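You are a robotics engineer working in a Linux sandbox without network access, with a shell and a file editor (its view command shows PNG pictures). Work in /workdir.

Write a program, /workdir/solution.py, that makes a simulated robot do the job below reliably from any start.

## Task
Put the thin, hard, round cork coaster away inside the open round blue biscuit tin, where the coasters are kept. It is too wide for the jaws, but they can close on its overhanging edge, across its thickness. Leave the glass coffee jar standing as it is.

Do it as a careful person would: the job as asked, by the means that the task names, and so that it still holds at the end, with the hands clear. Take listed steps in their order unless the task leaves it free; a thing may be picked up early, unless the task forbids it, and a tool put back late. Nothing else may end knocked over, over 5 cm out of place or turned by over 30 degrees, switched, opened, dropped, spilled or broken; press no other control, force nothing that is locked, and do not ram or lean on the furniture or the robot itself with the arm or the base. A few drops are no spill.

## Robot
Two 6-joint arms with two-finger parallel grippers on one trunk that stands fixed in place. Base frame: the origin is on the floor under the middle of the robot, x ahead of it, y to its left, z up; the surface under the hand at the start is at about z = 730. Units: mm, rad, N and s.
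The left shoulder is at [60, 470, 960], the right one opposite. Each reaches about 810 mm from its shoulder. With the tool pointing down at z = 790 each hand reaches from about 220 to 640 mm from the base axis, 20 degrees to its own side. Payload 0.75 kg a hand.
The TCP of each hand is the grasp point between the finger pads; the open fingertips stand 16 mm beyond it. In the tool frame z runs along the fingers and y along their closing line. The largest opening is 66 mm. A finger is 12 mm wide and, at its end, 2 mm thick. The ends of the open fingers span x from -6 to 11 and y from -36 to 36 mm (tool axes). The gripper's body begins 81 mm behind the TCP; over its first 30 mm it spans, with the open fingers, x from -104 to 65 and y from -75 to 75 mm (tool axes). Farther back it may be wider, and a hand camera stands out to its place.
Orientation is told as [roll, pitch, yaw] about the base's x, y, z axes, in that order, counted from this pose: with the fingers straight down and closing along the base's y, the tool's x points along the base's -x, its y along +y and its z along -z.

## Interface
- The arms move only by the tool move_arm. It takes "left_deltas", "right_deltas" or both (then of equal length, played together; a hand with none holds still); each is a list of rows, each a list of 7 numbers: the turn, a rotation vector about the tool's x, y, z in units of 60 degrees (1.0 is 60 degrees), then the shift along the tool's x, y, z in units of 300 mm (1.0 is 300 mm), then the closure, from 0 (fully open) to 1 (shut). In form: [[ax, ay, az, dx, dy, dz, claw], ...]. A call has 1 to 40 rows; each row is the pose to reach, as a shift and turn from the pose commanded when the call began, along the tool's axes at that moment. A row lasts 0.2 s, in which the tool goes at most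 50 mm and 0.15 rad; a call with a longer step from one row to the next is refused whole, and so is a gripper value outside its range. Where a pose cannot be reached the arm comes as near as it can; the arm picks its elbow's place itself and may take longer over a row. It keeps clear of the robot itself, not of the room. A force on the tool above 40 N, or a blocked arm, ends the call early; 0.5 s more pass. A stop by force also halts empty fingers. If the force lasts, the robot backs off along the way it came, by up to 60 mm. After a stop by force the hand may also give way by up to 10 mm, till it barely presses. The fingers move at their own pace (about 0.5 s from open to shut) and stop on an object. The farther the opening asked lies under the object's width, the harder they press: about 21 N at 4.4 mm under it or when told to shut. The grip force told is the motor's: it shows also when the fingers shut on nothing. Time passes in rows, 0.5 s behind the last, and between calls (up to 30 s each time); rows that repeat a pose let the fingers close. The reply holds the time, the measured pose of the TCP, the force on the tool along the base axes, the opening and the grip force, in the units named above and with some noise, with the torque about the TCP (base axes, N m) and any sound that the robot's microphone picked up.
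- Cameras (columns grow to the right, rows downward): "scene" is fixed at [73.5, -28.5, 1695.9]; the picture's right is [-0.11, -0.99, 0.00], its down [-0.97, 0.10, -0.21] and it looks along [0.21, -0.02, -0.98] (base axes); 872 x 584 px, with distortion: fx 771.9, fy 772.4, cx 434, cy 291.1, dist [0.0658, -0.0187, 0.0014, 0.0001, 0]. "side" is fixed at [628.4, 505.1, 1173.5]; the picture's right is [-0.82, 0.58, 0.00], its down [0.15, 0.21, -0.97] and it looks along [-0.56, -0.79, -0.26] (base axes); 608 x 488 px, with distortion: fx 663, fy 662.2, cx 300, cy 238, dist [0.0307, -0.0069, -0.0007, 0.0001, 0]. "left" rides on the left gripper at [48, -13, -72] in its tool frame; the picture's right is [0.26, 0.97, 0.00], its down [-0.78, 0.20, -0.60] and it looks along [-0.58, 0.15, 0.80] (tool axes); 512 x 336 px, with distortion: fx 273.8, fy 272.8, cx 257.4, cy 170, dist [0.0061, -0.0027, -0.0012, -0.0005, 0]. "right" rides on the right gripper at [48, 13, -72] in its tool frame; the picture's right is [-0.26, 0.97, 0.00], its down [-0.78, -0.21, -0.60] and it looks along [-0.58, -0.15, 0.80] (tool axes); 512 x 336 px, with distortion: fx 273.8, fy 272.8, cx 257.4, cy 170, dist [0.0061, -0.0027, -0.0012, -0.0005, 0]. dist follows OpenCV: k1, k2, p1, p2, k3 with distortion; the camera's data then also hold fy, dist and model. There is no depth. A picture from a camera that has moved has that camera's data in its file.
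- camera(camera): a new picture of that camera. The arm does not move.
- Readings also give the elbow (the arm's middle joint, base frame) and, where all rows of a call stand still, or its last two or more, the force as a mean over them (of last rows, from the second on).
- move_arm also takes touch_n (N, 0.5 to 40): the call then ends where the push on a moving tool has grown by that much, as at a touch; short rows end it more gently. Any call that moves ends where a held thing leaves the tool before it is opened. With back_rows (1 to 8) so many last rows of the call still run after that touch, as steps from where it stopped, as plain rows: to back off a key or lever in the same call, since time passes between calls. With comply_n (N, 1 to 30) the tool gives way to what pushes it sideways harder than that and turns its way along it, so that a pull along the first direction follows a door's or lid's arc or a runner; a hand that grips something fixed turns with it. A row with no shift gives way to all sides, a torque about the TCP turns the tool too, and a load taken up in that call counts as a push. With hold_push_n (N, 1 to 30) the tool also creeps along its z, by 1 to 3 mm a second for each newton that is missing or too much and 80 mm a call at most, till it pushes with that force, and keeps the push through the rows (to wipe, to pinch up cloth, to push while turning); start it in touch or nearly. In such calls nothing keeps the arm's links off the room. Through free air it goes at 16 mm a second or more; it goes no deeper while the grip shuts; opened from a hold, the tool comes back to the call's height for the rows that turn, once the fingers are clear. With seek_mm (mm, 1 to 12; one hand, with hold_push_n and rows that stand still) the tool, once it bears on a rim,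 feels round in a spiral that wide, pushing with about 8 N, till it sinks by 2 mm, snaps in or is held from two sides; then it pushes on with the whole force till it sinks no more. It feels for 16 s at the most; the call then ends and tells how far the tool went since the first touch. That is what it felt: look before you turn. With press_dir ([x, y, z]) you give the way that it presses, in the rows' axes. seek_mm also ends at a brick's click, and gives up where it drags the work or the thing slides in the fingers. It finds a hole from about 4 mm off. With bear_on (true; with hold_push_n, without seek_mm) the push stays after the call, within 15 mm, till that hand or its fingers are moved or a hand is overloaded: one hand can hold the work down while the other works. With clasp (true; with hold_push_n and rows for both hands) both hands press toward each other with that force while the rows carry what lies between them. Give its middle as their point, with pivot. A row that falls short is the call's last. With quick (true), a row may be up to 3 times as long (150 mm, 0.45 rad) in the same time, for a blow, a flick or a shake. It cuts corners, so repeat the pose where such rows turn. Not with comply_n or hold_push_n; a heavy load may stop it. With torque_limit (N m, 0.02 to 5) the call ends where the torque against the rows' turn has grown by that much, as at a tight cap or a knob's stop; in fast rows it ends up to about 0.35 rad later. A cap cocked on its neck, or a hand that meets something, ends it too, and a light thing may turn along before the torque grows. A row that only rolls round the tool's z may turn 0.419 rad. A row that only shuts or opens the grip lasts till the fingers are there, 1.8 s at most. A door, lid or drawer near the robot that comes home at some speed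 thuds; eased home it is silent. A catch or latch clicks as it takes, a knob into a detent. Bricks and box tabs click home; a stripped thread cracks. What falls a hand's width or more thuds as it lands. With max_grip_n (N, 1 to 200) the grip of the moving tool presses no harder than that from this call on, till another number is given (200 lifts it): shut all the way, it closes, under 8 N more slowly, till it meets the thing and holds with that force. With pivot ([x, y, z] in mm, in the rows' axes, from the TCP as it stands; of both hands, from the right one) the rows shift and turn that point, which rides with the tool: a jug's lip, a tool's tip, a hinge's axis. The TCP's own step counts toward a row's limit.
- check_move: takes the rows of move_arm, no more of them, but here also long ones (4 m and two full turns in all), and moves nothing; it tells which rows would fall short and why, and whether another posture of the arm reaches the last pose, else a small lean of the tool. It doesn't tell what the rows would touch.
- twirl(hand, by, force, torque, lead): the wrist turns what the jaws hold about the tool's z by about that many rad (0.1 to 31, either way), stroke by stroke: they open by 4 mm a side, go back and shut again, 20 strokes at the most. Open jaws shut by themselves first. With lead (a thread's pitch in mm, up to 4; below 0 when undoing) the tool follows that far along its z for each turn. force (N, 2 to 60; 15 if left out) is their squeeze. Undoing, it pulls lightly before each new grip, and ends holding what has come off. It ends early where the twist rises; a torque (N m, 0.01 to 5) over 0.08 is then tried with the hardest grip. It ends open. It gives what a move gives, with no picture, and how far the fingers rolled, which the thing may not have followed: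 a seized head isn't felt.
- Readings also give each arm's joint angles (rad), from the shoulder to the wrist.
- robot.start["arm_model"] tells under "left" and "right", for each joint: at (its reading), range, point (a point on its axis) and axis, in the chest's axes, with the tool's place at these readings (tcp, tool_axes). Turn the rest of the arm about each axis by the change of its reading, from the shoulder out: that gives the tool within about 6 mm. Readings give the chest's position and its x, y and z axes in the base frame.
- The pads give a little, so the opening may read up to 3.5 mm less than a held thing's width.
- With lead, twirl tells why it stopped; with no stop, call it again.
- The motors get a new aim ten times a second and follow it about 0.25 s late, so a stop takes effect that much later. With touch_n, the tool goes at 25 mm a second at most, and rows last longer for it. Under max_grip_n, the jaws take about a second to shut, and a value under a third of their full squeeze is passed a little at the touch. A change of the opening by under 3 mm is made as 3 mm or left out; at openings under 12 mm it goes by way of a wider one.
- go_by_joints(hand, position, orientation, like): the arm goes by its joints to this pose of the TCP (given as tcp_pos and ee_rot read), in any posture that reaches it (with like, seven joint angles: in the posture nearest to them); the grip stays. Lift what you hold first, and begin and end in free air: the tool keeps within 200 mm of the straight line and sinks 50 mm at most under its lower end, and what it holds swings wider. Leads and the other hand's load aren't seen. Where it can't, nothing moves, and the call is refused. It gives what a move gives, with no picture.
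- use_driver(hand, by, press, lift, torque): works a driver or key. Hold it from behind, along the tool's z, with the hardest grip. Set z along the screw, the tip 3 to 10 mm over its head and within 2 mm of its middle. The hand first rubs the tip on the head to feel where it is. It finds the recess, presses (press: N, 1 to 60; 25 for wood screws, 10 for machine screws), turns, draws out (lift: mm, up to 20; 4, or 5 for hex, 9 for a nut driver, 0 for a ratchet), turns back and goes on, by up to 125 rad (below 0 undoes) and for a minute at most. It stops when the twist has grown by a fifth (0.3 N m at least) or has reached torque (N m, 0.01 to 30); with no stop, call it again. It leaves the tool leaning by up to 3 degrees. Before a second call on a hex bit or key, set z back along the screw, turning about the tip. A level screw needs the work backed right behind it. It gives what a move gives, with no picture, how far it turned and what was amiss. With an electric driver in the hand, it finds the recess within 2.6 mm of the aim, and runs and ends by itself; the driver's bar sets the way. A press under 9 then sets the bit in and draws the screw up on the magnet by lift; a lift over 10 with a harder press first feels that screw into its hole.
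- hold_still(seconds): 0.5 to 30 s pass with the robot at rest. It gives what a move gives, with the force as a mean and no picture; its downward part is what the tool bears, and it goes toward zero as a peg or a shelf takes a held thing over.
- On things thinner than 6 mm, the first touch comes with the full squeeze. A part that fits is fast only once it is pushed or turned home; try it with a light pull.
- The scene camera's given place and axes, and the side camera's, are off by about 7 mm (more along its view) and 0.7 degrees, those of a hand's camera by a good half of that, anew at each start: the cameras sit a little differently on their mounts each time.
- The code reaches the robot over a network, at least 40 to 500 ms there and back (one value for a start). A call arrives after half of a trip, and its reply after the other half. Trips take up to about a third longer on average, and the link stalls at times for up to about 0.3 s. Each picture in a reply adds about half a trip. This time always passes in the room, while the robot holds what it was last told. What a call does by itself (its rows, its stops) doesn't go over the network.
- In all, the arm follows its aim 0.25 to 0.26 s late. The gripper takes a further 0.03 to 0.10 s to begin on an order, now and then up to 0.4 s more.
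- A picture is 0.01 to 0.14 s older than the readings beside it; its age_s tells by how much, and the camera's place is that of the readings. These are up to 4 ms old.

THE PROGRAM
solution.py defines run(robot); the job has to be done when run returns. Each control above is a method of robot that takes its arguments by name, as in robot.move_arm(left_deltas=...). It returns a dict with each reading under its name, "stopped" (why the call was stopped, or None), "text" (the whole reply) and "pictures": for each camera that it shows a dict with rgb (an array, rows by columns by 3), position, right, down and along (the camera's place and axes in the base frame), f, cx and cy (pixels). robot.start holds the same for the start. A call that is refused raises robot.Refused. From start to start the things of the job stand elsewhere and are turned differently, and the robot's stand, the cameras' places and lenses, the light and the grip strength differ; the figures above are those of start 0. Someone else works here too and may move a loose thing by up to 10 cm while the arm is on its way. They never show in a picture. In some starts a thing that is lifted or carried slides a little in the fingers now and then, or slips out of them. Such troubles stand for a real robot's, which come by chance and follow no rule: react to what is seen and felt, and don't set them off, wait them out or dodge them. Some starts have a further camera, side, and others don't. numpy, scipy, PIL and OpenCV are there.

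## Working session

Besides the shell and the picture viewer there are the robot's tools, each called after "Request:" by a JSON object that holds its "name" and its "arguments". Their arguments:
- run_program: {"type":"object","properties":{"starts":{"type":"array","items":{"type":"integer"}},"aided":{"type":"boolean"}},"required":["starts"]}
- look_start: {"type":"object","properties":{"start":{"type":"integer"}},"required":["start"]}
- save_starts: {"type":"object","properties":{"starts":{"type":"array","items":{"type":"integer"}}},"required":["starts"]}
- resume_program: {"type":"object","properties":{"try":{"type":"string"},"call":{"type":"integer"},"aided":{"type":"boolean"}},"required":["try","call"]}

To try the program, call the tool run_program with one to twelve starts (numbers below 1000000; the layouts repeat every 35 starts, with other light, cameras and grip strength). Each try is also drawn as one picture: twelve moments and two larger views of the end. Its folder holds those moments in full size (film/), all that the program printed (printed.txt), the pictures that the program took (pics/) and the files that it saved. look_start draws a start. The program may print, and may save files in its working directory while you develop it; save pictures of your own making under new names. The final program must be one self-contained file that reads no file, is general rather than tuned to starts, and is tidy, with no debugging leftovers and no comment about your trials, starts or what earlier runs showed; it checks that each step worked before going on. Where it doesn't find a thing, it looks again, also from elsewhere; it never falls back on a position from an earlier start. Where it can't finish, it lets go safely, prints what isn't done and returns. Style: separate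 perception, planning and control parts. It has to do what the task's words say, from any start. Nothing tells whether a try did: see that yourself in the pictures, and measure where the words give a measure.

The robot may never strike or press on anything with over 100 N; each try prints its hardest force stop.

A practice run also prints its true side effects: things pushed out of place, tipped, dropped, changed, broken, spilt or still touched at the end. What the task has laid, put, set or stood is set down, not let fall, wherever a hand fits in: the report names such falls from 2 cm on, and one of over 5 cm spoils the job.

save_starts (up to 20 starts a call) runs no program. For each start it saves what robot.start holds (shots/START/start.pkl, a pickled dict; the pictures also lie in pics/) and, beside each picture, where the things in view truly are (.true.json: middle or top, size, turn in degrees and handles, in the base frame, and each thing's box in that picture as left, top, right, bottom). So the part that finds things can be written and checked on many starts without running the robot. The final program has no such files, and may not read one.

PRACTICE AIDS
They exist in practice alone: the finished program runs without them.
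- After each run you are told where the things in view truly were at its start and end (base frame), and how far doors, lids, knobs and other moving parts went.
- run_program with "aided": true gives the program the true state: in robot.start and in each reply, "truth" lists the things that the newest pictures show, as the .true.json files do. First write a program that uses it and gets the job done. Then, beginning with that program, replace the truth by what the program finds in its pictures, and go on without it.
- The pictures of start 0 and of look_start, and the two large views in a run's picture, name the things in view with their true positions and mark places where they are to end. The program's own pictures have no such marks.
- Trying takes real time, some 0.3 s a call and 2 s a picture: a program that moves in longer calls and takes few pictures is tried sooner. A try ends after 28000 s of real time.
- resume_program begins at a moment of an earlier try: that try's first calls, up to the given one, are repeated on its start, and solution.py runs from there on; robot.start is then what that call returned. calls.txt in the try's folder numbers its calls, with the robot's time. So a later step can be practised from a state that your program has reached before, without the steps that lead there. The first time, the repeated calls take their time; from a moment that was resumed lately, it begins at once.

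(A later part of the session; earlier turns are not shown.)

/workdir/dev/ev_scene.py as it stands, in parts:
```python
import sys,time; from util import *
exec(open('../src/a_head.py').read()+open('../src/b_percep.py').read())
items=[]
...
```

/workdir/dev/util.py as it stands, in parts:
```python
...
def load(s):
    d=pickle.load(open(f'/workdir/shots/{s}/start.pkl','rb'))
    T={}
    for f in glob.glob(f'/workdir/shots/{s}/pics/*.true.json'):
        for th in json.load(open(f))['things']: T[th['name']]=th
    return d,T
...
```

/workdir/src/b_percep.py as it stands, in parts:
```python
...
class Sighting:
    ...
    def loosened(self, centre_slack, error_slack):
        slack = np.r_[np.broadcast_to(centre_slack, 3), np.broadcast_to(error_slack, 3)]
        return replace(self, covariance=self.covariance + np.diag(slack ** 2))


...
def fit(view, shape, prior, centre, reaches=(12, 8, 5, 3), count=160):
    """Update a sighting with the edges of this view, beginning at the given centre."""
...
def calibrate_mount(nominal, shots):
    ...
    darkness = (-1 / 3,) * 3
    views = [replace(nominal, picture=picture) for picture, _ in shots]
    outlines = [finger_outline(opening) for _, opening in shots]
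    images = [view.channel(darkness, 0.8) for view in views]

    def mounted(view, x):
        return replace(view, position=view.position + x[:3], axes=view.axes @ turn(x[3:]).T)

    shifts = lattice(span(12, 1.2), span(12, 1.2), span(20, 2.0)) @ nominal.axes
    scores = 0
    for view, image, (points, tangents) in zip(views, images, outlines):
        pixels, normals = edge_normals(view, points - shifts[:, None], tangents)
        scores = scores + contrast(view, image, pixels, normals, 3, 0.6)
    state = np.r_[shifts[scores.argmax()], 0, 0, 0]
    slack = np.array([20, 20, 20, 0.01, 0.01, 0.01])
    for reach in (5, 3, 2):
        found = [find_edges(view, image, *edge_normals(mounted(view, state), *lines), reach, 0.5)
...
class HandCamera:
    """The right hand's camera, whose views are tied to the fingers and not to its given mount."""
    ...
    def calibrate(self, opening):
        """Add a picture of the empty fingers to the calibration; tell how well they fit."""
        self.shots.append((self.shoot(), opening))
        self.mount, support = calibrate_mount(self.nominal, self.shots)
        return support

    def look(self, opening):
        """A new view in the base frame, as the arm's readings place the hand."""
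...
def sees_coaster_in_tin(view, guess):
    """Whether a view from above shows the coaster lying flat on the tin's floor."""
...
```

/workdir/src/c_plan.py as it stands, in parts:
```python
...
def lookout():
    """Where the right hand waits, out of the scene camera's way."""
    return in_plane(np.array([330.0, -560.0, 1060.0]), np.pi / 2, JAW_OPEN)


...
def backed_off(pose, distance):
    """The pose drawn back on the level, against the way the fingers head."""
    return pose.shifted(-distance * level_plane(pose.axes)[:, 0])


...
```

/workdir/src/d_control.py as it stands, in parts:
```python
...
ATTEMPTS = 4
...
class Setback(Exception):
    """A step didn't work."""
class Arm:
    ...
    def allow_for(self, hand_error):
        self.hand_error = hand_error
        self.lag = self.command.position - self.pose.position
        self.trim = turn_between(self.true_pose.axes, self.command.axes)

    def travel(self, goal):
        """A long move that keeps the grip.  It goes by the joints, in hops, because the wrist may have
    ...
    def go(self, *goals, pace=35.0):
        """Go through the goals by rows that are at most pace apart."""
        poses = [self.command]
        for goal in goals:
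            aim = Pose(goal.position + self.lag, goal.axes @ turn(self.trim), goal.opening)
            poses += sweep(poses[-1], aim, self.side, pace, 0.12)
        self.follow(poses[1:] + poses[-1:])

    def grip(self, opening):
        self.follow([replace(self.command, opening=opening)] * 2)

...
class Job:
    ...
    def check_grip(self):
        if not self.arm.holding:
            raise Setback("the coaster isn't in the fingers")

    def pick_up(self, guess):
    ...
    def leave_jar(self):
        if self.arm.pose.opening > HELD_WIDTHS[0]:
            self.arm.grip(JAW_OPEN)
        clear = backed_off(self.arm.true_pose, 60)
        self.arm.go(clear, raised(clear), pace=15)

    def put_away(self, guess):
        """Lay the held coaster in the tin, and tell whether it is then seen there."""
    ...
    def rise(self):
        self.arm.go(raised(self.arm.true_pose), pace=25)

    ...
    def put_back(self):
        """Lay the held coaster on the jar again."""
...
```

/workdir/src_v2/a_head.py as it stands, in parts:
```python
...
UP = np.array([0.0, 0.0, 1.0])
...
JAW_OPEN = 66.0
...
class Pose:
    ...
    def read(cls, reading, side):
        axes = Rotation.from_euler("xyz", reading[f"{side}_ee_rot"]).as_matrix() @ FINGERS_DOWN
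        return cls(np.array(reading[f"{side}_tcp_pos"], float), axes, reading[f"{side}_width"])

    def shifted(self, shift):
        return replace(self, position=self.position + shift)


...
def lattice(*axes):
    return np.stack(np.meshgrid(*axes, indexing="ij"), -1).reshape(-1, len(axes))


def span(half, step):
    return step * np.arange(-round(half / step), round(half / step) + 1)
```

```bash
cd /workdir && cat src/c_plan.py src/d_control.py dev/wrap.py
```

```text
# ------------------------------------------------------------------------------------ planning

GRASP_DIP, CARRY_DIP = np.radians(10), np.radians(75)
GRASP_OPENING = 48.0
TIP_RADIUS = LID.radius + 6  # how near the lower fingertip comes to the lid's axis
TIP_GAP = 10.0  # and how far it stays under the coaster
DRAWN_OUT = 22.0  # how far off the lid's axis the coaster is laid for a deep grip
VIEW_ASIDE = 22.0
FOOT_OFFSET = 72.0  # from the tin's axis to where the coaster's edge is stood
TRAVEL_Z = TABLE_Z + 290
LOWEST_GRASP_Z = TABLE_Z + 130  # lower down, the hand doesn't fit level beside the coaster

# Lowering into the tin: how far the coaster's lower edge is above the floor and from the axis.
DESCENT = ((165, 30), (100, 45), (45, FOOT_OFFSET - 45 / np.tan(CARRY_DIP)))

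# Laying down: the coaster's slope and the fingers' dip in degrees, how far the lower fingertip
# reaches past the coaster's upper edge, and the opening.
LAY_DOWN = ((68, 75, 30, 20), (59, 77, 30, 28), (50, 80, 28, 36), (41, 83, 25, 43), (32, 85, 20, 50),
            (23, 87, 15, 55), (14, 88, 10, 60))


def polar(position, side="right"):
    x, y, z = position - SHOULDERS[side]
    return np.array([np.hypot(x, y), np.arctan2(y, x), z])


def arm_plane(position, side="right"):
    """Axes that point outward from the shoulder through the position, to the left, and up."""
    return turn(polar(position, side)[1] * UP)


def jaws(plane, dip):
    """Tool axes with the fingers in the arm's plane, one above the other, dipping below level."""
    return plane @ turn([0, dip, 0]) @ JAWS_LEVEL


def in_plane(position, dip, opening):
    return Pose(position, jaws(arm_plane(position), dip), opening)


def squared(pose):
    """The nearest pose with the fingers exactly in the arm's plane."""
    ahead, _, up = arm_plane(pose.position).T @ pose.axes[:, 2]
    return in_plane(pose.position, np.arctan2(-up, ahead), pose.opening)


def sweep(start, end, side, max_shift, max_turn):
    """Evenly spaced poses from start to end that swing round the shoulder as the arm does."""
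    first, last = polar(start.position, side), polar(end.position, side)
    local = arm_plane(start.position, side).T @ start.axes
    rotvec = turn_between(local, arm_plane(end.position, side).T @ end.axes)
    length = np.linalg.norm((last - first) * [1, max(first[0], last[0]), 1])
    steps = int(max(length / max_shift, (np.linalg.norm(rotvec) + abs(last[1] - first[1])) / max_turn)) + 1
    poses = []
    for share in np.arange(1, steps + 1) / steps:
        radius, heading, z = first + share * (last - first)
        plane = turn(heading * UP)
        poses.append(Pose(SHOULDERS[side] + plane @ [radius, 0, z], plane @ local @ turn(share * rotvec), end.opening))
    return poses


def lookout():
    """Where the right hand waits, out of the scene camera's way."""
    return in_plane(np.array([330.0, -560.0, 1060.0]), np.pi / 2, JAW_OPEN)


def overviews():
    """Poses from which the hand camera, between them, sees the whole table."""
    return [in_plane(SHOULDERS["right"] + turn(np.radians(heading) * UP) @ [radius, 0, 1110], CARRY_DIP, JAW_OPEN)
            for radius, heading in ((360, 15), (440, 45), (560, 70))]


def parking():
    """Where the left hand stays."""
    return Pose(np.array([300.0, 430.0, 1050.0]), FINGERS_DOWN, JAW_OPEN)


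def with_lower_tip_at(tip, axes, opening):
    return Pose(tip - axes @ [TIP_X, -opening / 2, TIP_Z], axes, opening)


def level_plane(axes):
    """Axes that point the way the fingers head, to the left, and up."""
    return turn(np.arctan2(axes[1, 2], axes[0, 2]) * UP)


def grasp_pose(coaster, axes, back, above=0.0, aside=0.0, opening=GRASP_OPENING):
    """The jaws round the coaster's near edge, or so far back from, above and to the left of that."""
    offset = [-TIP_RADIUS - back, aside, above - TIP_GAP - COASTER.height / 2]
    return with_lower_tip_at(coaster + level_plane(axes) @ offset, axes, opening)


def grasp_miss(coaster, tool, back):
    """How far ahead, to the left and up the tool would have to go to be so far short of the grasp."""
    return level_plane(tool.axes).T @ (grasp_pose(coaster, tool.axes, back).position - tool.position)


def viewing_pose(coaster, back, above, dip=GRASP_DIP, opening=GRASP_OPENING):
    """Short of the coaster and to its left, from where the hand camera sees all of its outline."""
    beside = coaster + VIEW_ASIDE * arm_plane(coaster)[:, 1]
    return grasp_pose(beside, jaws(arm_plane(beside), dip), back, above, opening=opening)


def backed_off(pose, distance):
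    """The pose drawn back on the level, against the way the fingers head."""
    return pose.shifted(-distance * level_plane(pose.axes)[:, 0])


def raised(pose):
    return pose.shifted(max(TRAVEL_Z - pose.position[2], 0) * UP)


def lid_clearance(coaster, lid, axes):
    """How much earlier the fingertip has to stop because the lid isn't centred under the coaster."""
    return level_plane(axes)[:, 0] @ (coaster - lid)


def room_to_draw(coaster, lid, axes):
    """How much nearer to the hand the coaster can lie and still rest safely on the lid."""
    ahead, aside, _ = level_plane(axes).T @ (coaster - lid)
    return ahead + np.sqrt(max(DRAWN_OUT ** 2 - aside ** 2, 0))


def foot_point(tin, offset=FOOT_OFFSET):
    return tin + arm_plane(tin) @ [offset, 0, TIN_FLOOR - TIN.height / 2]


def standing_pose(tin, grip, above, offset=FOOT_OFFSET, aside=0.0):
    """The held coaster's lower edge so far above the tin's floor; grip is its centre in the tool frame."""
    tin = tin + aside * arm_plane(tin)[:, 1]
    axes = jaws(arm_plane(tin), CARRY_DIP)
    foot = grip + [0, -COASTER.height / 2, COASTER.radius]
    return Pose(foot_point(tin, offset) + above * UP - axes @ foot, axes, 0.0)


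def pose_over_tin(tin, grip):
    """Where the hand camera sees all of the tin."""
    return standing_pose(tin, grip, 195, 30, 60)


def lay_down_poses(tin):
    """The lower finger backs away and down, and the coaster's upper edge slides down along it."""
    plane, poses = arm_plane(tin), []
    for slope, dip, overlap, opening in LAY_DOWN:
        edge = foot_point(tin) - 2 * COASTER.radius * jaws(plane, np.radians(slope))[:, 2]
        axes = jaws(plane, np.radians(dip))
        poses.append(with_lower_tip_at(edge + overlap * axes[:, 2], axes, opening))
    return poses + [poses[-1].shifted(-14 * plane[:, 0])]


# ------------------------------------------------------------------------------------- control

ATTEMPTS = 4
HELD_WIDTHS = (2.0, 8.0)
TOUCH_FORCE = 12.0  # N; more than the joints' friction changes by in a steady move


class Setback(Exception):
    """A step didn't work."""


class Arm:
    """An arm with soft joints: it commands each goal beyond by what the hand was last seen to miss."""

    def __init__(self, robot, side):
        self.robot, self.side = robot, side
        self.reading = robot.start
        self.command = replace(self.pose, opening=JAW_OPEN)
        self.hand_error = NO_TURN  # how far the hand is turned from its reading
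        self.lag = np.zeros(3)
        self.trim = NO_TURN

    @property
    def pose(self):
        return Pose.read(self.reading, self.side)

    @property
    def true_pose(self):
        return Pose(self.pose.position, turn(self.hand_error) @ self.pose.axes, self.command.opening)

    @property
    def holding(self):
        return self.command.opening == 0 and HELD_WIDTHS[0] < self.pose.opening < HELD_WIDTHS[1]

    def allow_for(self, hand_error):
        self.hand_error = hand_error
        self.lag = self.command.position - self.pose.position
        self.trim = turn_between(self.true_pose.axes, self.command.axes)

    def travel(self, goal):
        """A long move that keeps the grip.  It goes by the joints, in hops, because the wrist may have
        to pass its straight position."""
        self.hand_error, self.lag, self.trim = NO_TURN, np.zeros(3), NO_TURN
        for hop in sweep(self.command, replace(goal, opening=self.command.opening), self.side, 250, 0.6):
            hop = squared(hop)
            angles = Rotation.from_matrix(hop.axes @ FINGERS_DOWN).as_euler("xyz")
            posture = list(self.reading[f"{self.side}_joint angles"])
            posture[4], posture[6] = 0.0, np.pi / 2
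            try:
                self.arrive(self.robot.go_by_joints(hand=self.side, position=hop.position.tolist(),
                                                    orientation=angles.tolist(), like=posture), hop)
            except self.robot.Refused:
                self.go(hop)

    def go(self, *goals, pace=35.0):
        """Go through the goals by rows that are at most pace apart."""
        poses = [self.command]
        for goal in goals:
            aim = Pose(goal.position + self.lag, goal.axes @ turn(self.trim), goal.opening)
            poses += sweep(poses[-1], aim, self.side, pace, 0.12)
        self.follow(poses[1:] + poses[-1:])

    def grip(self, opening):
        self.follow([replace(self.command, opening=opening)] * 2)

    def feel_towards(self, position):
        """Go straight to the position, or till the hand meets something; tell whether it did."""
        start = self.command
        way = position + self.lag - start.position
        self.reading = self.send([start.shifted(share * way) for share in np.linspace(0, 1, 11)[1:]], touch_n=TOUCH_FORCE)
        touched = bool(self.reading["stopped"])
        self.command = start.shifted(way * (way @ (self.pose.position - start.position) / (way @ way) if touched else 1))
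        return touched

    def follow(self, poses):
        for first in range(0, len(poses), 40):
            part = poses[first:first + 40]
            self.arrive(self.send(part), part[-1])

    def send(self, poses, **options):
        try:
            return self.robot.move_arm(**{f"{self.side}_deltas": [self.row(pose) for pose in poses]}, **options)
        except self.robot.Refused as refusal:
            raise Setback(f"a move was refused: {refusal}") from refusal

    def row(self, pose):
        rotvec = turn_between(self.command.axes, pose.axes)
        shift = self.command.axes.T @ (pose.position - self.command.position)
        return [*(rotvec / (np.pi / 3)).tolist(), *(shift / 300).tolist(), float(1 - pose.opening / JAW_OPEN)]

    def arrive(self, reading, command):
        self.reading, self.command = reading, command
        if reading["stopped"] or np.linalg.norm(self.pose.position - command.position) > 70:
            self.command = replace(self.pose, opening=command.opening)
            self.allow_for(self.hand_error)
            raise Setback(f"the arm didn't get there: {reading['stopped'] or 'out of reach'}")


class Job:
    def __init__(self, robot):
        self.robot = robot
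        self.arm = Arm(robot, "right")
        self.camera = HandCamera(robot)
        self.grip = None  # the held coaster's centre in the tool frame
        self.taken_at = None  # the hand's pose when it closed on the coaster
        self.lids = []  # where the lid was seen, since the jar was last lost from view

    def run(self):
        Arm(self.robot, "left").go(parking())
        self.arm.go(lookout())
        self.camera.calibrate(JAW_OPEN)
        for attempts_left in range(ATTEMPTS, -1, -1):
            coaster, tin = self.find_things()
            if lies_in(coaster, tin):
                return
            if coaster[2] < LOWEST_GRASP_Z:
                raise Setback("the coaster lies low, with no overhanging edge to take it by")
            if not attempts_left:
                raise Setback("the coaster is still outside the tin")
            try:
                self.pick_up(coaster)
                if self.put_away(tin):
                    self.arm.travel(lookout())
                    return
            except Setback as setback:
                print(f"Trying again, as {setback}.")
            self.arm.travel(lookout())
            self.arm.grip(JAW_OPEN)

    def look(self):
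        view = self.camera.look(self.arm.pose.opening)
        return behind_held_coaster(view, self.arm.pose, self.grip) if self.arm.holding else view

    def views_of_table(self):
        """The scene camera's view, and then both cameras' views with the arm in other places."""
        yield scene_view(self.robot)
        for pose in overviews():
            self.arm.travel(pose)
            yield self.look()
            yield scene_view(self.robot)

    def find_things(self):
        """Roughly where the coaster and the tin are; a coaster in the hand isn't looked for."""
        coaster = tin = None
        for view in self.views_of_table():
            coaster, tin = (old if old is not None else new for old, new in zip((coaster, tin), survey(view)))
            if tin is not None and (coaster is not None or self.arm.holding):
                return coaster, tin
        raise Setback(f"no camera finds the {'tin' if tin is None else 'coaster'}")

    def check_grip(self):
        if not self.arm.holding:
            raise Setback("the coaster isn't in the fingers")

    def pick_up(self, guess):
        arm = self.arm
        first = viewing_pose(guess, 80, 60, np.radians(15), JAW_OPEN)
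        arm.travel(first.shifted(30 * UP))
        try:
            arm.go(first)
            self.camera.calibrate(JAW_OPEN)
            self.lids = []
            coaster = self.approach(self.aim_at_coaster(Sighting(guess).loosened(30, 0.08), 52))
            for _ in range(ATTEMPTS):
                room = room_to_draw(coaster.centre, np.median(self.lids, 0), arm.true_pose.axes) if self.lids else 0
                if room < 7:
                    break
                coaster = self.approach(self.draw_out(coaster, room))
            self.pinch(coaster.centre)
        except Setback:
            self.leave_jar()
            raise

    def aim_at_coaster(self, prior, spread):
        sighting = sight_coaster(self.look(), prior, spread) or sight_coaster(self.look(), prior, 2 * spread)
        if not sighting:
            raise Setback("the hand camera doesn't see the coaster")
        self.arm.allow_for(sighting.hand_error * [1, 1, 0])
        return sighting

    def approach(self, coaster):
        """Bring the open jaws round the coaster's edge, and give its last sighting."""
        for _ in range(ATTEMPTS):
            self.arm.go(viewing_pose(coaster.centre, 72, 26), pace=20)
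            coaster = self.aim_at_coaster(coaster.loosened(5, 0.02), 24)
            reached = self.reach_round_edge(coaster)
            if reached:
                return reached
            self.step_back(coaster)
            self.lids = []
            coaster = self.aim_at_coaster(coaster.loosened(30, 0.02), 52)
        raise Setback("the hand doesn't settle at the coaster's edge")

    def reach_round_edge(self, coaster):
        """Step up to the coaster.  All steps go forward, so that the joints' friction acts alike in
        them; a step that misses isn't corrected on the spot, and None is returned."""
        arm, early = self.arm, 0.0
        arm.go(viewing_pose(coaster.centre, 46, 6), pace=10)
        for back, slack in ((None, None), (20, (6, 14, 5)), (0, (4, 9, 6))):
            if back is not None:
                arm.go(grasp_pose(coaster.centre, arm.true_pose.axes, back + early), pace=10)
            view = self.look()
            coaster = track_coaster(view, coaster)
            if not coaster:
                return None
            arm.allow_for(coaster.hand_error)
            tool = arm.true_pose
            if back is not None and np.any(np.abs(grasp_miss(coaster.centre, tool, back + early)) > slack):
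                return None
            lid = sight_lid(view, coaster)
            if lid is not None:
                self.lids.append(lid)
            if self.lids:
                early = lid_clearance(coaster.centre, np.median(self.lids, 0), tool.axes)
        return coaster

    def step_back(self, coaster):
        self.arm.go(backed_off(self.arm.true_pose, 55), viewing_pose(coaster.centre, 100, 50), pace=20)

    def pinch(self, coaster):
        self.taken_at = self.arm.true_pose
        self.grip = self.taken_at.axes.T @ (coaster - self.taken_at.position) * [1, 0, 1]
        self.arm.grip(0.0)
        self.check_grip()

    def draw_out(self, coaster, distance):
        """Lay the coaster down so much nearer on the lid, so that more of it overhangs, and step back."""
        arm = self.arm
        self.pinch(coaster.centre)
        start = arm.true_pose
        end = backed_off(start, distance)
        arm.go(start.shifted(36 * UP), backed_off(start, 0.7 * distance).shifted(36 * UP), pace=12)
        for _ in range(ATTEMPTS):
            arm.allow_for(coaster.hand_error)
            arm.go(end.shifted(3 * UP), pace=12)
            if np.all(np.abs(level_plane(end.axes).T @ (arm.pose.position - end.position)) < (4, 6, 10)):
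                break
        else:
            raise Setback("the hand doesn't settle over the lid")
        arm.grip(JAW_OPEN)
        coaster = replace(coaster, centre=coaster.centre + end.position - start.position)
        arm.allow_for(coaster.hand_error * [1, 1, 0])
        self.step_back(coaster)
        return coaster

    def leave_jar(self):
        if self.arm.pose.opening > HELD_WIDTHS[0]:
            self.arm.grip(JAW_OPEN)
        clear = backed_off(self.arm.true_pose, 60)
        self.arm.go(clear, raised(clear), pace=15)

    def put_away(self, guess):
        """Lay the held coaster in the tin, and tell whether it is then seen there."""
        for _ in range(ATTEMPTS):
            try:
                self.rise()
                if guess is None:
                    self.arm.travel(lookout())
                    guess = self.find_things()[1]
                tin = self.lower_into(guess)
                self.stand_on_floor(tin)
                break
            except Setback as setback:
                self.rise()
                self.check_grip()
                print(f"Looking for the tin again, as {setback}.")
                guess = None
        else:
            self.put_back()
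            raise Setback("the coaster couldn't be lowered into the tin")
        try:
            self.arm.grip(LAY_DOWN[0][-1])
            self.arm.go(*lay_down_poses(tin.centre), pace=10)
        finally:
            self.rise()
        self.arm.go(replace(pose_over_tin(tin.centre, self.grip), opening=JAW_OPEN))
        return sees_coaster_in_tin(self.look(), tin.loosened(10, 0.03))

    def rise(self):
        self.arm.go(raised(self.arm.true_pose), pace=25)

    def lower_into(self, guess):
        """Bring the held coaster to just above the tin's floor, and give the last sighting of the tin."""
        arm = self.arm
        over = pose_over_tin(guess, self.grip)
        arm.travel(over.shifted(15 * UP))
        arm.go(over, pace=20)
        tin = sight_tin(self.look(), Sighting(guess).loosened([60, 60, 6], 0.08), 110)
        if not tin:
            raise Setback("the hand camera doesn't see the tin")
        for above, offset in DESCENT:
            self.check_grip()
            arm.allow_for(tin.hand_error)
            arm.go(standing_pose(tin.centre, self.grip, above, offset), pace=15)
            view = self.look()
            seen = sight_tin(view, tin.loosened(3, 0.015), 24) if above > TIN.height else track_tin(view, tin)
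            if not seen or np.linalg.norm(seen.centre - tin.centre) > 20:
                raise Setback("the tin isn't where it was")
            tin = seen
        self.check_grip()
        arm.allow_for(tin.hand_error)
        return tin

    def stand_on_floor(self, tin):
        """Feel for the tin's floor, since the coaster may have slid outward in the fingers."""
        arm = self.arm
        for _ in range(2):
            height = arm.pose.position[2]
            if not arm.feel_towards(standing_pose(tin.centre, self.grip, -4).position) or height - arm.pose.position[2] < 4:
                break

    def put_back(self):
        """Lay the held coaster on the jar again."""
        arm = self.arm
        place = replace(backed_off(self.taken_at, 5), opening=0.0)
        arm.travel(place.shifted(110 * UP))
        for above in (60, 30, 12, 2):
            arm.go(place.shifted(above * UP), pace=10)
            arm.allow_for(NO_TURN)
        self.leave_jar()


def run(robot):
    try:
        Job(robot).run()
        print("The coaster is in the tin.")
    except Setback as setback:
        print(f"Not done: the coaster isn't put away, as {setback}.")


import pickle
LOG = []
JOB = []


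def note(tag, value):
    LOG.append(("note", tag, value.__dict__ if isinstance(value, Sighting) else value))
    if JOB:
        job = JOB[0]
        LOG.append(("state", job.arm.command.__dict__, job.camera.mount.position, job.camera.mount.axes, job.grip))


def spy_on(name, tag):
    inner = globals()[name]

    def outer(*a, **k):
        value = inner(*a, **k)
        note(tag, value)
        return value
    globals()[name] = outer


for _n, _t in (("sight_coaster", "coaster"), ("track_coaster", "coaster"), ("sight_tin", "tin"), ("track_tin", "tin"),
               ("grasp_miss", "miss"), ("lid_clearance", "early"), ("survey", "survey"), ("sees_coaster_in_tin", "inside")):
    spy_on(_n, _t)
_init = Job.__init__


def _spy_init(self, robot):
    _init(self, robot)
    JOB.append(self)


Job.__init__ = _spy_init


class Spy:
    def __init__(self, robot):
        self._robot, self.start, self.Refused = robot, robot.start, robot.Refused
        LOG.append(("call", "start", {}, robot.start))

    def __getattr__(self, name):
        def call(**kw):
            try:
                reply = getattr(self._robot, name)(**kw)
            except self.Refused as e:
                LOG.append(("call", name, kw, {"stopped": f"REFUSED {e}"}))
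                raise
            LOG.append(("call", name, kw, reply))
            return reply
        return call


_run = run


def run(robot):
    try:
        _run(Spy(robot))
    finally:
        pickle.dump(LOG, open("log.pkl", "wb"))
```

```bash
cd /workdir && ls && cat dev/rep.py dev/dump.py dev/util.py dev/replay.py && ls runs 2>/dev/null | tail -5; ls -d */ 
```

```text
build.sh
dev
mont.py
pics
runs
shots
solution.py
src
src_v1
src_v2
start0
summ.py
summ2.py
viz
import sys,pickle,glob,numpy as np
np.set_printoptions(suppress=True,precision=1,linewidth=200)
import os
SKIP=os.environ.get('SKIP','lid').split(',')
def rep(path):
    L=pickle.load(open(path+'/log.pkl','rb')); T={}; n=0; last=None
    for e in L:
        if e[0]=='call':
            r=e[3]; n+=e[1]!='start'
            for t in r.get('truth') or []: T[t['name']]=t
            if 'right_tcp_pos' in r: last=r
            if r.get('stopped'): print('  STOP',n,r['stopped'])
        elif e[0]=='note':
            if e[1] in SKIP: continue
            tag,v=e[1:3]; o=f"{n:3d} t{last['clock']:5.1f} tcp{np.array(last['right_tcp_pos']).round()} w{last['right_width']:.1f} {tag:8s}"
                name='coaster' if tag.startswith('coa') else 'lid' if tag.startswith('lid') else 'biscuit tin'
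                tr=np.array(T[name]['centre']) if name in T else 0
                o+=f" dX{v['centre']-tr} E{np.degrees(v['hand_error'])} s{v['support']:.2f} v{v['visible']:.2f}"
                if name=='biscuit tin' and name in T: o+=f" tin{tr[:2]}"
            elif tag=='survey':
                o+=' '.join(f" {None if c is None else (c-np.array(T[nm]['centre']) if nm in T else c).round()}" for c,nm in zip(v,('coaster','biscuit tin')))
            else:
                o+=f" {np.round(v,1) if v is not None and tag!='inside' else v}"
                if 'coaster' in T and tag in('grip','miss'): o+=f"  coaster{T['coaster']['centre']} tilt{T['coaster'].get('tilt')}"
            print(o)
for p in sys.argv[1:]: print('==',p); rep(p)
import pickle, sys, numpy as np
np.set_printoptions(precision=2, suppress=True, linewidth=200)
log = pickle.load(open(sys.argv[1] + "/log.pkl", "rb"))
n = -1
for e in log:
    if e[0] == "call":
        n += 1
        r = e[3]
        if e[1] == "camera":
            print(n, "camera", e[2]); continue
        k = {a: (len(b) if a.endswith("deltas") else b) for a, b in e[2].items()}
        print(n, e[1], k, "t", r.get("clock"), r.get("right_tcp_pos"), r.get("right_ee_rot"), r.get("right_joint angles"), r.get("right_width"), r.get("stopped"))
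        if len(sys.argv) > 2: print("   ", r.get("text", "")[:int(sys.argv[2])].replace("\n", " | "))
import pickle, json, glob, numpy as np, cv2
def load(s):
    d=pickle.load(open(f'/workdir/shots/{s}/start.pkl','rb'))
    T={}
    for f in glob.glob(f'/workdir/shots/{s}/pics/*.true.json'):
        for th in json.load(open(f))['things']: T[th['name']]=th
    return d,T
def Rc(p): return np.array([p['right'],p['down'],p['along']],float)
def proj(p,X):
    X=np.atleast_2d(np.array(X,float))
    c=(X-np.array(p['position']))@Rc(p).T
    x=c[:,0]/c[:,2]; y=c[:,1]/c[:,2]
    k1,k2,p1,p2,k3=p['dist']; r2=x*x+y*y
    rad=1+k1*r2+k2*r2*r2+k3*r2**3
    xd=x*rad+2*p1*x*y+p2*(r2+2*x*x); yd=y*rad+p1*(r2+2*y*y)+2*p2*x*y
    return np.stack([p['f']*xd+p['cx'],p['fy']*yd+p['cy']],1)
def ray(p,uv):
    K=np.array([[p['f'],0,p['cx']],[0,p['fy'],p['cy']],[0,0,1.]])
    n=cv2.undistortPoints(np.array(uv,float).reshape(-1,1,2),K,np.array(p['dist'],float)).reshape(-1,2)
    d=np.c_[n,np.ones(len(n))]@Rc(p)
    return d/np.linalg.norm(d,axis=1,keepdims=True)
def circ(c,r,n=90):
    a=np.linspace(0,2*np.pi,n)
    return np.array(c,float)+r*np.c_[np.cos(a),np.sin(a),0*a]
def draw(im,uv,col,k=1):
    uv=uv[np.all(np.abs(uv)<3000,1)]
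    for u,v in uv: cv2.circle(im,(int(round((u+.5)*k-.5)),int(round((v+.5)*k-.5))),1,col,-1)
def gam(im,g=0.7): return (255*(im/255.)**g).astype(np.uint8)
def grid(ims,n):
    ims=list(ims)
    while len(ims)%n: ims.append(np.zeros_like(ims[0]))
    return np.vstack([np.hstack(ims[i:i+n]) for i in range(0,len(ims),n)])
import sys,pickle,numpy as np,cv2
sys.path.insert(0,'/workdir')
from util import gam,grid
src=''.join(open(f'/workdir/src/{n}.py').read() for n in ('a_head','b_percep','c_plan','d_control'))
exec(src)
def note(*a): pass
class Fake:
    def __init__(s,start): s.start=start; s.next=None
    def camera(s,camera): return s.next
def views(path):
    """yields n, view, reading, truth, notes"""
    L=pickle.load(open(path+'/log.pkl','rb')); r=Fake(L[0][3]); cam=HandCamera(r); n=0; last=r.start; T={}; out={}
    st=[e for e in L if e[0]=='state'][-1]; cam.mount=replace(cam.mount,position=st[2],axes=st[3]); cur=None
    for e in L[1:]:
        if e[0]=='call':
            n+=1; rep=e[3]
            for t in rep.get('truth') or []: T[t['name']]=t
            if 'right_tcp_pos' in rep: last=rep
            if e[1]=='camera':
                r.next=rep
                v=cam.look(last['right_width']) if e[2]['camera']=='right' else View.of(rep['pictures'][e[2]['camera']])
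                cur=out[n]=dict(view=v,reading=last,truth=dict(T),notes=[],cam=e[2]['camera'])
        elif e[0]=='note' and cur: cur['notes'].append(e[1:])
    return out
def show(v,fits=(),tag=''):
    im=gam(v.picture['rgb'][:,:,::-1].copy()); im[v.hidden>0]=im[v.hidden>0]//4*3+np.array([60,0,0],np.uint8)
    for shape,c,e in fits:
        t=v.turned(e); P,Tn=outline(t,shape,c,80); u,n=edge_normals(t,c+P,Tn)
        for a,b in zip(u,n):
            if np.abs(a).max()<2000: cv2.line(im,tuple(a.round().astype(int)),tuple((a+4*b).round().astype(int)),(0,255,0))
    im=cv2.resize(im,(512,336)); cv2.putText(im,str(tag),(5,20),0,0.6,(0,255,255),2); return im
def save(ims,n=3): cv2.imwrite('/workdir/viz/a.png',grid(ims,n))
023_start21
023_start24
023_start25
023_start32
023_start8
dev/
pics/
runs/
shots/
src/
src_v1/
src_v2/
start0/
viz/
```

```bash
cd /workdir && cat > dev/calsup.py <<'EOF'
import sys,pickle,glob,numpy as np
sys.path.insert(0,'/workdir')
src=''.join(open(f'/workdir/src/{n}.py').read() for n in ('a_head','b_percep','c_plan','d_control'))
exec(src)
class Fake:
    def __init__(s,start): s.start=start; s.next=None
    def camera(s,camera): return s.next
for p in sys.argv[1:]:
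    try: L=pickle.load(open(p+'/log.pkl','rb'))
    except Exception as e: continue
    r=Fake(L[0][3]); cam=HandCamera(r)
    shots=[e[3] for e in L if e[0]=='call' and e[1]=='camera' and e[2]['camera']=='right'][:2]
    o=[]
    for s in shots:
        r.next=s; sup=cam.calibrate(66.); o.append(f"{sup:.2f} {(cam.mount.position-cam.nominal.position).round(1)}")
    print(p,o)
EOF
python dev/calsup.py runs/02[0-3]_* runs/01[5-9]_*; cat runs/023_start8/printed.txt; ls runs/023_start8
```

```text
runs/020_start102 ['0.92 [-1.6  1.8  1.7]', '0.91 [-1.7  1.9  1.7]']
runs/020_start107 ['0.94 [ 0.4  1.3 -0.7]', '0.93 [ 0.5  1.3 -0.7]']
runs/020_start3 ['0.98 [-1.5  0.6  0.7]', '0.96 [-1.6  0.7  0.7]']
runs/023_start1 ['0.99 [3.9 8.9 0.9]', '0.99 [3.9 8.9 1. ]']
runs/023_start103 ['1.00 [ 2.4  3.5 -6.3]', '1.00 [ 2.5  3.5 -6.2]']
runs/023_start111 ['0.96 [-1.6 -1.7 -0.1]', '0.88 [-1.6 -1.6 -0.1]']
runs/023_start21 ['0.99 [-1.4 -0.6 -3.8]', '0.99 [-1.4 -0.5 -3.7]']
runs/023_start24 ['1.00 [ 4.  -0.8 -2.1]', '0.99 [ 3.9 -0.7 -2.1]']
runs/023_start25 ['0.96 [-4.2  1.3  4.4]', '0.98 [-4.2  1.4  4.4]']
runs/023_start32 ['0.94 [ 3.   1.  -5.6]', '0.95 [ 3.1  1.  -5.6]']
runs/023_start8 ['0.95 [-0.6 -2.7 -0.2]', '0.97 [-0.6 -2.7 -0.2]']
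runs/016_start1 ['0.99 [4.  8.9 0.9]', '1.00 [3.9 8.9 1. ]']
runs/016_start16 ['0.94 [ 3.8  2.2 -1.7]', '0.93 [ 3.8  2.2 -1.7]']
runs/016_start17 ['0.86 [ 6.2 -2.5 -7.8]', '0.91 [ 6.2 -2.4 -7.7]']
runs/016_start5 ['0.98 [-4.5  0.2 -1.4]', '0.93 [-4.5  0.3 -1.4]']
runs/017_start19 ['0.86 [-4.7  1.9 -8.2]', '0.89 [-4.8  2.  -8.1]']
runs/017_start20 ['0.99 [-1.9  0.   0.7]', '0.98 [-1.9  0.   0.7]']
runs/017_start21 ['1.00 [-1.4 -0.6 -3.8]', '0.98 [-1.4 -0.5 -3.7]']
runs/017_start22 ['0.96 [-0.8  2.9  2.1]', '0.98 [-0.9  3.   2.1]']
runs/017_start23 ['0.96 [ 0.4  3.2 -5.1]', '0.96 [ 0.4  3.3 -5.1]']
runs/017_start24 ['1.00 [ 4.  -0.8 -2.1]', '0.99 [ 3.9 -0.7 -2.1]']
runs/017_start25 ['0.96 [-4.2  1.4  4.4]', '0.98 [-4.2  1.4  4.4]']
runs/017_start26 ['0.88 [-1.   0.5  5.9]', '0.91 [-1.   0.5  5.9]']
runs/018_start27 ['0.99 [  4.   -5.8 -11.1]', '0.99 [  4.2  -5.8 -11. ]']
runs/018_start28 ['0.98 [-0.3 -0.5  1.5]', '0.99 [-0.3 -0.6  1.5]']
runs/018_start29 ['0.96 [  4.    5.1 -10.3]', '0.97 [  4.1   5.2 -10.2]']
runs/018_start30 ['0.96 [1.5 3.1 0.2]', '0.97 [1.5 3.1 0.2]']
runs/018_start31 ['0.95 [-0.1  0.4 -1.8]', '0.96 [-0.2  0.5 -1.8]']
runs/018_start32 ['0.94 [ 3.   1.  -5.6]', '0.95 [ 3.1  1.  -5.6]']
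runs/018_start33 ['0.97 [ 1.8  5.3 -4. ]', '0.98 [ 1.8  5.3 -4. ]']
runs/018_start69 ['1.00 [ 0.9  0.9 -2.6]', '1.00 [ 1.1  1.  -2.5]']
runs/019_start100 ['0.84 [ 7.4 -1.  -4.3]', '0.89 [ 7.4 -1.2 -4.4]']
runs/019_start101 ['0.94 [-0.1  1.  -0.3]', '0.95 [-0.1  1.  -0.3]']
runs/019_start102 ['0.92 [-1.6  1.8  1.8]', '0.92 [-1.7  1.9  1.7]']
runs/019_start103 ['1.00 [ 2.4  3.5 -6.3]', '1.00 [ 2.5  3.5 -6.2]']
runs/019_start105 ['1.00 [ 2.   0.5 -3.5]', '1.00 [ 2.   0.4 -3.5]']
runs/019_start106 ['0.93 [ 1.7 -0.2  0.4]', '0.92 [ 1.7 -0.1  0.5]']
runs/019_start107 ['0.94 [ 0.4  1.3 -0.7]', '0.93 [ 0.5  1.3 -0.7]']
runs/019_start108 ['0.98 [ 1.2  4.9 -5.1]', '0.96 [ 1.2  5.  -5. ]']
runs/019_start109 ['0.91 [-1.   3.2 -3.5]', '0.93 [-0.9  3.2 -3.4]']
runs/019_start110 ['1.00 [ 2.1 -1.5 -5.5]', '0.99 [ 2.  -1.4 -5.5]']
runs/019_start111 ['0.96 [-1.6 -1.7 -0.1]', '0.89 [-1.6 -1.6 -0.1]']
runs/019_start112 ['1.00 [-0.2  2.5 -3.1]', '0.99 [-0.2  2.6 -3.1]']
The coaster is in the tin.
calls.txt
film
film.png
log.pkl
pics
printed.txt
solution.py
```

```bash
cd /workdir && cp -r src src_v3 && python - <<'EOF'
import re
p='src/d_control.py'; s=open(p).read()
def rep(a,b):
    global s
    assert s.count(a)==1,(s.count(a),a)
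    s=s.replace(a,b)
rep('''            try:
                self.pick_up(coaster)
                if self.put_away(tin):
                    self.arm.travel(lookout())
                    return
            except Setback as setback:
                print(f"Trying again, as {setback}.")
            self.arm.travel(lookout())
            self.arm.grip(JAW_OPEN)
''','''            try:
                self.pick_up(coaster)
                self.put_away(tin)
                return
            except Setback as setback:
                print(f"Looking at the table again, as {setback}.")
            finally:
                self.withdraw()

    def withdraw(self):
        """Go to the lookout with open jaws; a coaster that is still held is first laid back on the jar."""
        if self.arm.holding:
            self.put_back()
        self.arm.travel(lookout())
        if self.arm.command.opening < JAW_OPEN:
            self.arm.grip(JAW_OPEN)
''')
rep('''    def check_grip(self):
        if not self.arm.holding:
            raise Setback("the coaster isn't in the fingers")
''','''    def check_grip(self):
        if not self.arm.holding:
            raise Setback("the coaster slipped out of the fingers")
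''')
rep('''    def pick_up(self, guess):
        arm = self.arm
''','''    def pick_up(self, guess):
        """Pinch the coaster as deeply as may be, since it can slide outward on the way."""
        arm = self.arm
''')
rep('''            self.camera.calibrate(JAW_OPEN)
            self.lids = []
''','''            if not self.camera.calibrate(JAW_OPEN):
                raise Setback("the hand camera doesn't make out the fingers")
            self.lids = []
''')
rep('''        except Setback:
            self.leave_jar()
            raise
''','''        except Setback:
            if not arm.holding:
                self.leave_jar()
                raise
''')
rep('''        self.taken_at = self.arm.true_pose
        self.grip = self.taken_at.axes.T @ (coaster - self.taken_at.position) * [1, 0, 1]
        self.arm.grip(0.0)
        self.check_grip()
''','''        tool = self.arm.true_pose
        self.grip = tool.axes.T @ (coaster - tool.position) * [1, 0, 1]
        self.taken_at = replace(self.arm.pose, opening=0.0)
        self.arm.grip(0.0)
        if not self.arm.holding:
            raise Setback("the fingers didn't close on the coaster")
''')
rep('''        for _ in range(ATTEMPTS):
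            arm.allow_for(coaster.hand_error)
            arm.go(end.shifted(3 * UP), pace=12)
''','''        for _ in range(ATTEMPTS):
            self.check_grip()
            arm.allow_for(coaster.hand_error)
            arm.go(end.shifted(3 * UP), pace=12)
''')
rep('''        """Lay the held coaster in the tin, and tell whether it is then seen there."""''',
    '''        """Lay the held coaster in the tin, and see that it lies there."""''')
rep('''            self.put_back()
            raise Setback("the coaster couldn't be lowered into the tin")
''','''            raise Setback("the coaster couldn't be lowered into the tin")
''')
rep('''        return sees_coaster_in_tin(self.look(), tin.loosened(10, 0.03))
''','''        if not sees_coaster_in_tin(self.look(), tin.loosened(10, 0.03)):
            raise Setback("the hand camera doesn't see the coaster on the tin's floor")
''')
rep('''        """Lay the held coaster on the jar again."""
        arm = self.arm
        place = replace(backed_off(self.taken_at, 5), opening=0.0)
        arm.travel(place.shifted(110 * UP))
''','''        arm, place = self.arm, self.taken_at
        self.rise()
        arm.travel(place.shifted(110 * UP))
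''')
rep("self.taken_at = None  # the hand's pose when it closed on the coaster","self.taken_at = None  # the hand's reading when it closed on the coaster")
open(p,'w').write(s)

p='src/b_percep.py'; s=open(p).read()
rep('''tell how well they fit."""''','''tell whether they fit."""''')
rep('''        return support

    def look''','''        return support > 0.5

    def look''')
rep("lattice(span(12, 1.2), span(12, 1.2), span(20, 2.0))","lattice(span(15.6, 1.2), span(15.6, 1.2), span(22, 2.0))")
open(p,'w').write(s)
EOF
cat > dev/faults.py <<'EOF'


# dev-only fault injection in the program's own perception
def inject(name, wrap):
    inner = globals()[name]
    count = [0]

    def outer(*a, **k):
        count[0] += 1
        return wrap(count[0], inner, *a, **k)
    globals()[name] = outer


if "noscene" in FAULTS:   # the scene camera never finds anything
    inject("survey", lambda n, f, view: [None, None] if view.hidden.shape[0] > 500 else f(view))
if "tinoff" in FAULTS:    # the tin is thought to be 100 mm from where it is
    def _off(n, f, view):
        c, t = f(view)
        if n == 1:
            a = float(c[0] * 1000) % 6.283
            t = t + 100 * np.array([np.cos(a), np.sin(a), 0])
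            print("tin guess off by", (100 * np.array([np.cos(a), np.sin(a)])).round())
        return [c, t]
    inject("survey", _off)
if "coasteroff" in FAULTS:
    def _off2(n, f, view):
        c, t = f(view)
        if n == 1:
            a = float(c[1] * 1000) % 6.283
            c = c + 100 * np.array([np.cos(a), np.sin(a), 0])
            print("coaster guess off by", (100 * np.array([np.cos(a), np.sin(a)])).round())
        return [c, t]
    inject("survey", _off2)
if "tracktin" in FAULTS:
    inject("track_tin", lambda n, f, *a: None if n == 1 else f(*a))
if "notin" in FAULTS:
    inject("sight_tin", lambda n, f, *a: None if n <= 4 else f(*a))
if "trackcoaster" in FAULTS:
    inject("track_coaster", lambda n, f, *a: None if n in (3, 9) else f(*a))
if "nocheck" in FAULTS:
    inject("sees_coaster_in_tin", lambda n, f, *a: False)
EOF
cat > build.sh <<'EOF'
#!/bin/bash
cd /workdir
cat src/a_head.py src/b_percep.py src/c_plan.py src/d_control.py > solution.py
if [ "$1" != final ]; then
  if [ -n "$1" ]; then echo "FAULTS = '$1'.split(',')" >> solution.py; cat dev/faults.py >> solution.py; fi
  cat dev/wrap.py >> solution.py
fi
python -c "import solution"
EOF
./build.sh noscene,trackcoaster,tracktin
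```

```text
(no output)
```

Request:
{"name": "run_program", "arguments": {"starts": [2,23,27,11], "aided": true}}

```text
start 2: the program ran to its end; ended at 123 s after 102 calls; force stops 0; side effects: none; picture: runs/024_start2/film.png
truly, at the start (base frame, mm): coaster middle [350.0, 45.0, 899.0], turned -90.0 degrees; biscuit tin middle [326.0, -353.0, 772.0], turned 46.0 degrees; lid middle [350.0, 45.0, 883.0], turned -90.0 degrees; coffee jar middle [350.0, 45.0, 811.0], turned -90.0 degrees; cup middle [564.0, -52.0, 767.0], turned -86.0 degrees; saucer middle [563.0, -35.0, 741.0], turned -90.0 degrees; kettle switch middle [676.0, -331.0, 929.0], turned to -0.0 degrees (shut 0.0, open 14.0); silver sachet middle [537.0, 248.0, 733.0]; kettle lid middle [690.0, -241.0, 924.0], turned to -0.0 degrees (shut 0.0, open 82.0)
truly, at the end (base frame, mm): coaster middle [345.0, -333.0, 737.0], turned -132.0 degrees; biscuit tin middle [326.0, -353.0, 772.0], turned 46.0 degrees; car leaflet middle [559.0, -652.0, 729.0], its own corners [[696.0, -533.0, 729.0], [401.0, -562.0, 729.0], [422.0, -771.0, 729.0], [717.0, -742.0, 730.0]], 100% lying open; lid middle [350.0, 45.0, 883.0], turned -90.0 degrees; silver sachet middle [537.0, 248.0, 733.0]; kettle switch middle [676.0, -331.0, 929.0], turned to -0.0 degrees (shut 0.0, open 14.0)
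truly, parts that move: kettle switch turns from 0 (shut) to 14 (open) degrees: -0 at the start, -0 to -0 on the way, -0 at the end; kettle lid turns from 0 (shut) to 82 (open) degrees: -0 at the start, -0 to -0 on the way, -0 at the end
Looking for the tin again, as the tin isn't where it was.
The coaster is in the tin.

start 23: the program ran to its end; ended at 130 s after 102 calls; force stops 0; side effects: none; picture: runs/024_start23/film.png
truly, at the start (base frame, mm): coaster middle [400.0, -45.0, 899.0], turned -90.0 degrees; biscuit tin middle [345.0, -380.0, 772.0], turned 88.0 degrees; lid middle [400.0, -45.0, 883.0], turned -90.0 degrees
truly, at the end (base frame, mm): coaster middle [377.0, -378.0, 737.0], turned -124.0 degrees; biscuit tin middle [345.0, -380.0, 772.0], turned 88.0 degrees; kettle switch middle [726.0, -421.0, 929.0], turned to -0.0 degrees (shut 0.0, open 14.0)
truly, parts that move: kettle switch turns from 0 (shut) to 14 (open) degrees: -0 at the start, -0 to -0 on the way, -0 at the end; kettle lid turns from 0 (shut) to 82 (open) degrees: -0 at the start, -0 to -0 on the way, -0 at the end
Looking for the tin again, as the tin isn't where it was.
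The coaster is in the tin.

start 27: the program ran to its end; ended at 147 s after 103 calls; force stops 0; side effects: none; picture: runs/024_start27/film.png
truly, at the start (base frame, mm): coaster middle [350.0, -67.0, 899.0], turned -90.0 degrees; biscuit tin middle [306.0, -371.0, 772.0], turned -144.0 degrees; lid middle [350.0, -67.0, 883.0], turned -90.0 degrees; coffee jar middle [350.0, -67.0, 811.0], turned -90.0 degrees; cup middle [564.0, -164.0, 767.0], turned -86.0 degrees; silver sachet middle [537.0, 148.0, 733.0]; saucer middle [563.0, -147.0, 741.0], turned -90.0 degrees; kettle switch middle [676.0, -443.0, 929.0], turned to -0.0 degrees (shut 0.0, open 14.0)
truly, at the end (base frame, mm): coaster middle [324.0, -354.0, 737.0], turned -131.0 degrees; biscuit tin middle [306.0, -371.0, 772.0], turned -144.0 degrees; kettle switch middle [676.0, -443.0, 929.0], turned to -0.0 degrees (shut 0.0, open 14.0); kettle lid middle [690.0, -352.0, 924.0], turned to -0.0 degrees (shut 0.0, open 82.0); car leaflet middle [559.0, -752.0, 729.0], its own corners [[696.0, -633.0, 729.0], [401.0, -662.0, 729.0], [422.0, -871.0, 729.0], [717.0, -842.0, 730.0]], 100% lying open
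truly, parts that move: kettle switch turns from 0 (shut) to 14 (open) degrees: -0 at the start, -0 to -0 on the way, -0 at the end; kettle lid turns from 0 (shut) to 82 (open) degrees: -0 at the start, -0 to -0 on the way, -0 at the end
Looking for the tin again, as the tin isn't where it was.
The coaster is in the tin.

start 11: the program ran to its end; ended at 136 s after 106 calls; force stops 0; side effects: none; picture: runs/024_start11/film.png
truly, at the start (base frame, mm): coaster middle [294.0, 130.0, 899.0], turned -90.0 degrees; biscuit tin middle [365.0, -259.0, 772.0], turned -78.0 degrees; lid middle [294.0, 130.0, 883.0], turned -90.0 degrees; coffee jar middle [294.0, 130.0, 811.0], turned -90.0 degrees; cup middle [508.0, 33.0, 767.0], turned -86.0 degrees; kettle switch middle [620.0, -246.0, 929.0], turned to -0.0 degrees (shut 0.0, open 14.0); saucer middle [507.0, 50.0, 741.0], turned -90.0 degrees; kettle lid middle [634.0, -155.0, 924.0], turned to -0.0 degrees (shut 0.0, open 82.0); silver sachet middle [537.0, 198.0, 733.0]; electric kettle middle [629.0, -190.0, 831.0], turned -99.0 degrees
truly, at the end (base frame, mm): coaster middle [387.0, -252.0, 737.0], turned -120.0 degrees; biscuit tin middle [365.0, -259.0, 772.0], turned -78.0 degrees; lid middle [294.0, 130.0, 883.0], turned -90.0 degrees; coffee jar middle [294.0, 130.0, 811.0], turned -90.0 degrees; car leaflet middle [559.0, -702.0, 729.0], its own corners [[696.0, -583.0, 729.0], [401.0, -612.0, 729.0], [422.0, -821.0, 729.0], [717.0, -792.0, 730.0]], 100% lying open; kettle switch middle [620.0, -246.0, 929.0], turned to -0.0 degrees (shut 0.0, open 14.0)
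truly, parts that move: kettle switch turns from 0 (shut) to 14 (open) degrees: -0 at the start, -0 to -0 on the way, -0 at the end; kettle lid turns from 0 (shut) to 82 (open) degrees: -0 at the start, -0 to -0 on the way, -0 at the end
Looking for the tin again, as the tin isn't where it was.
The coaster is in the tin.
```

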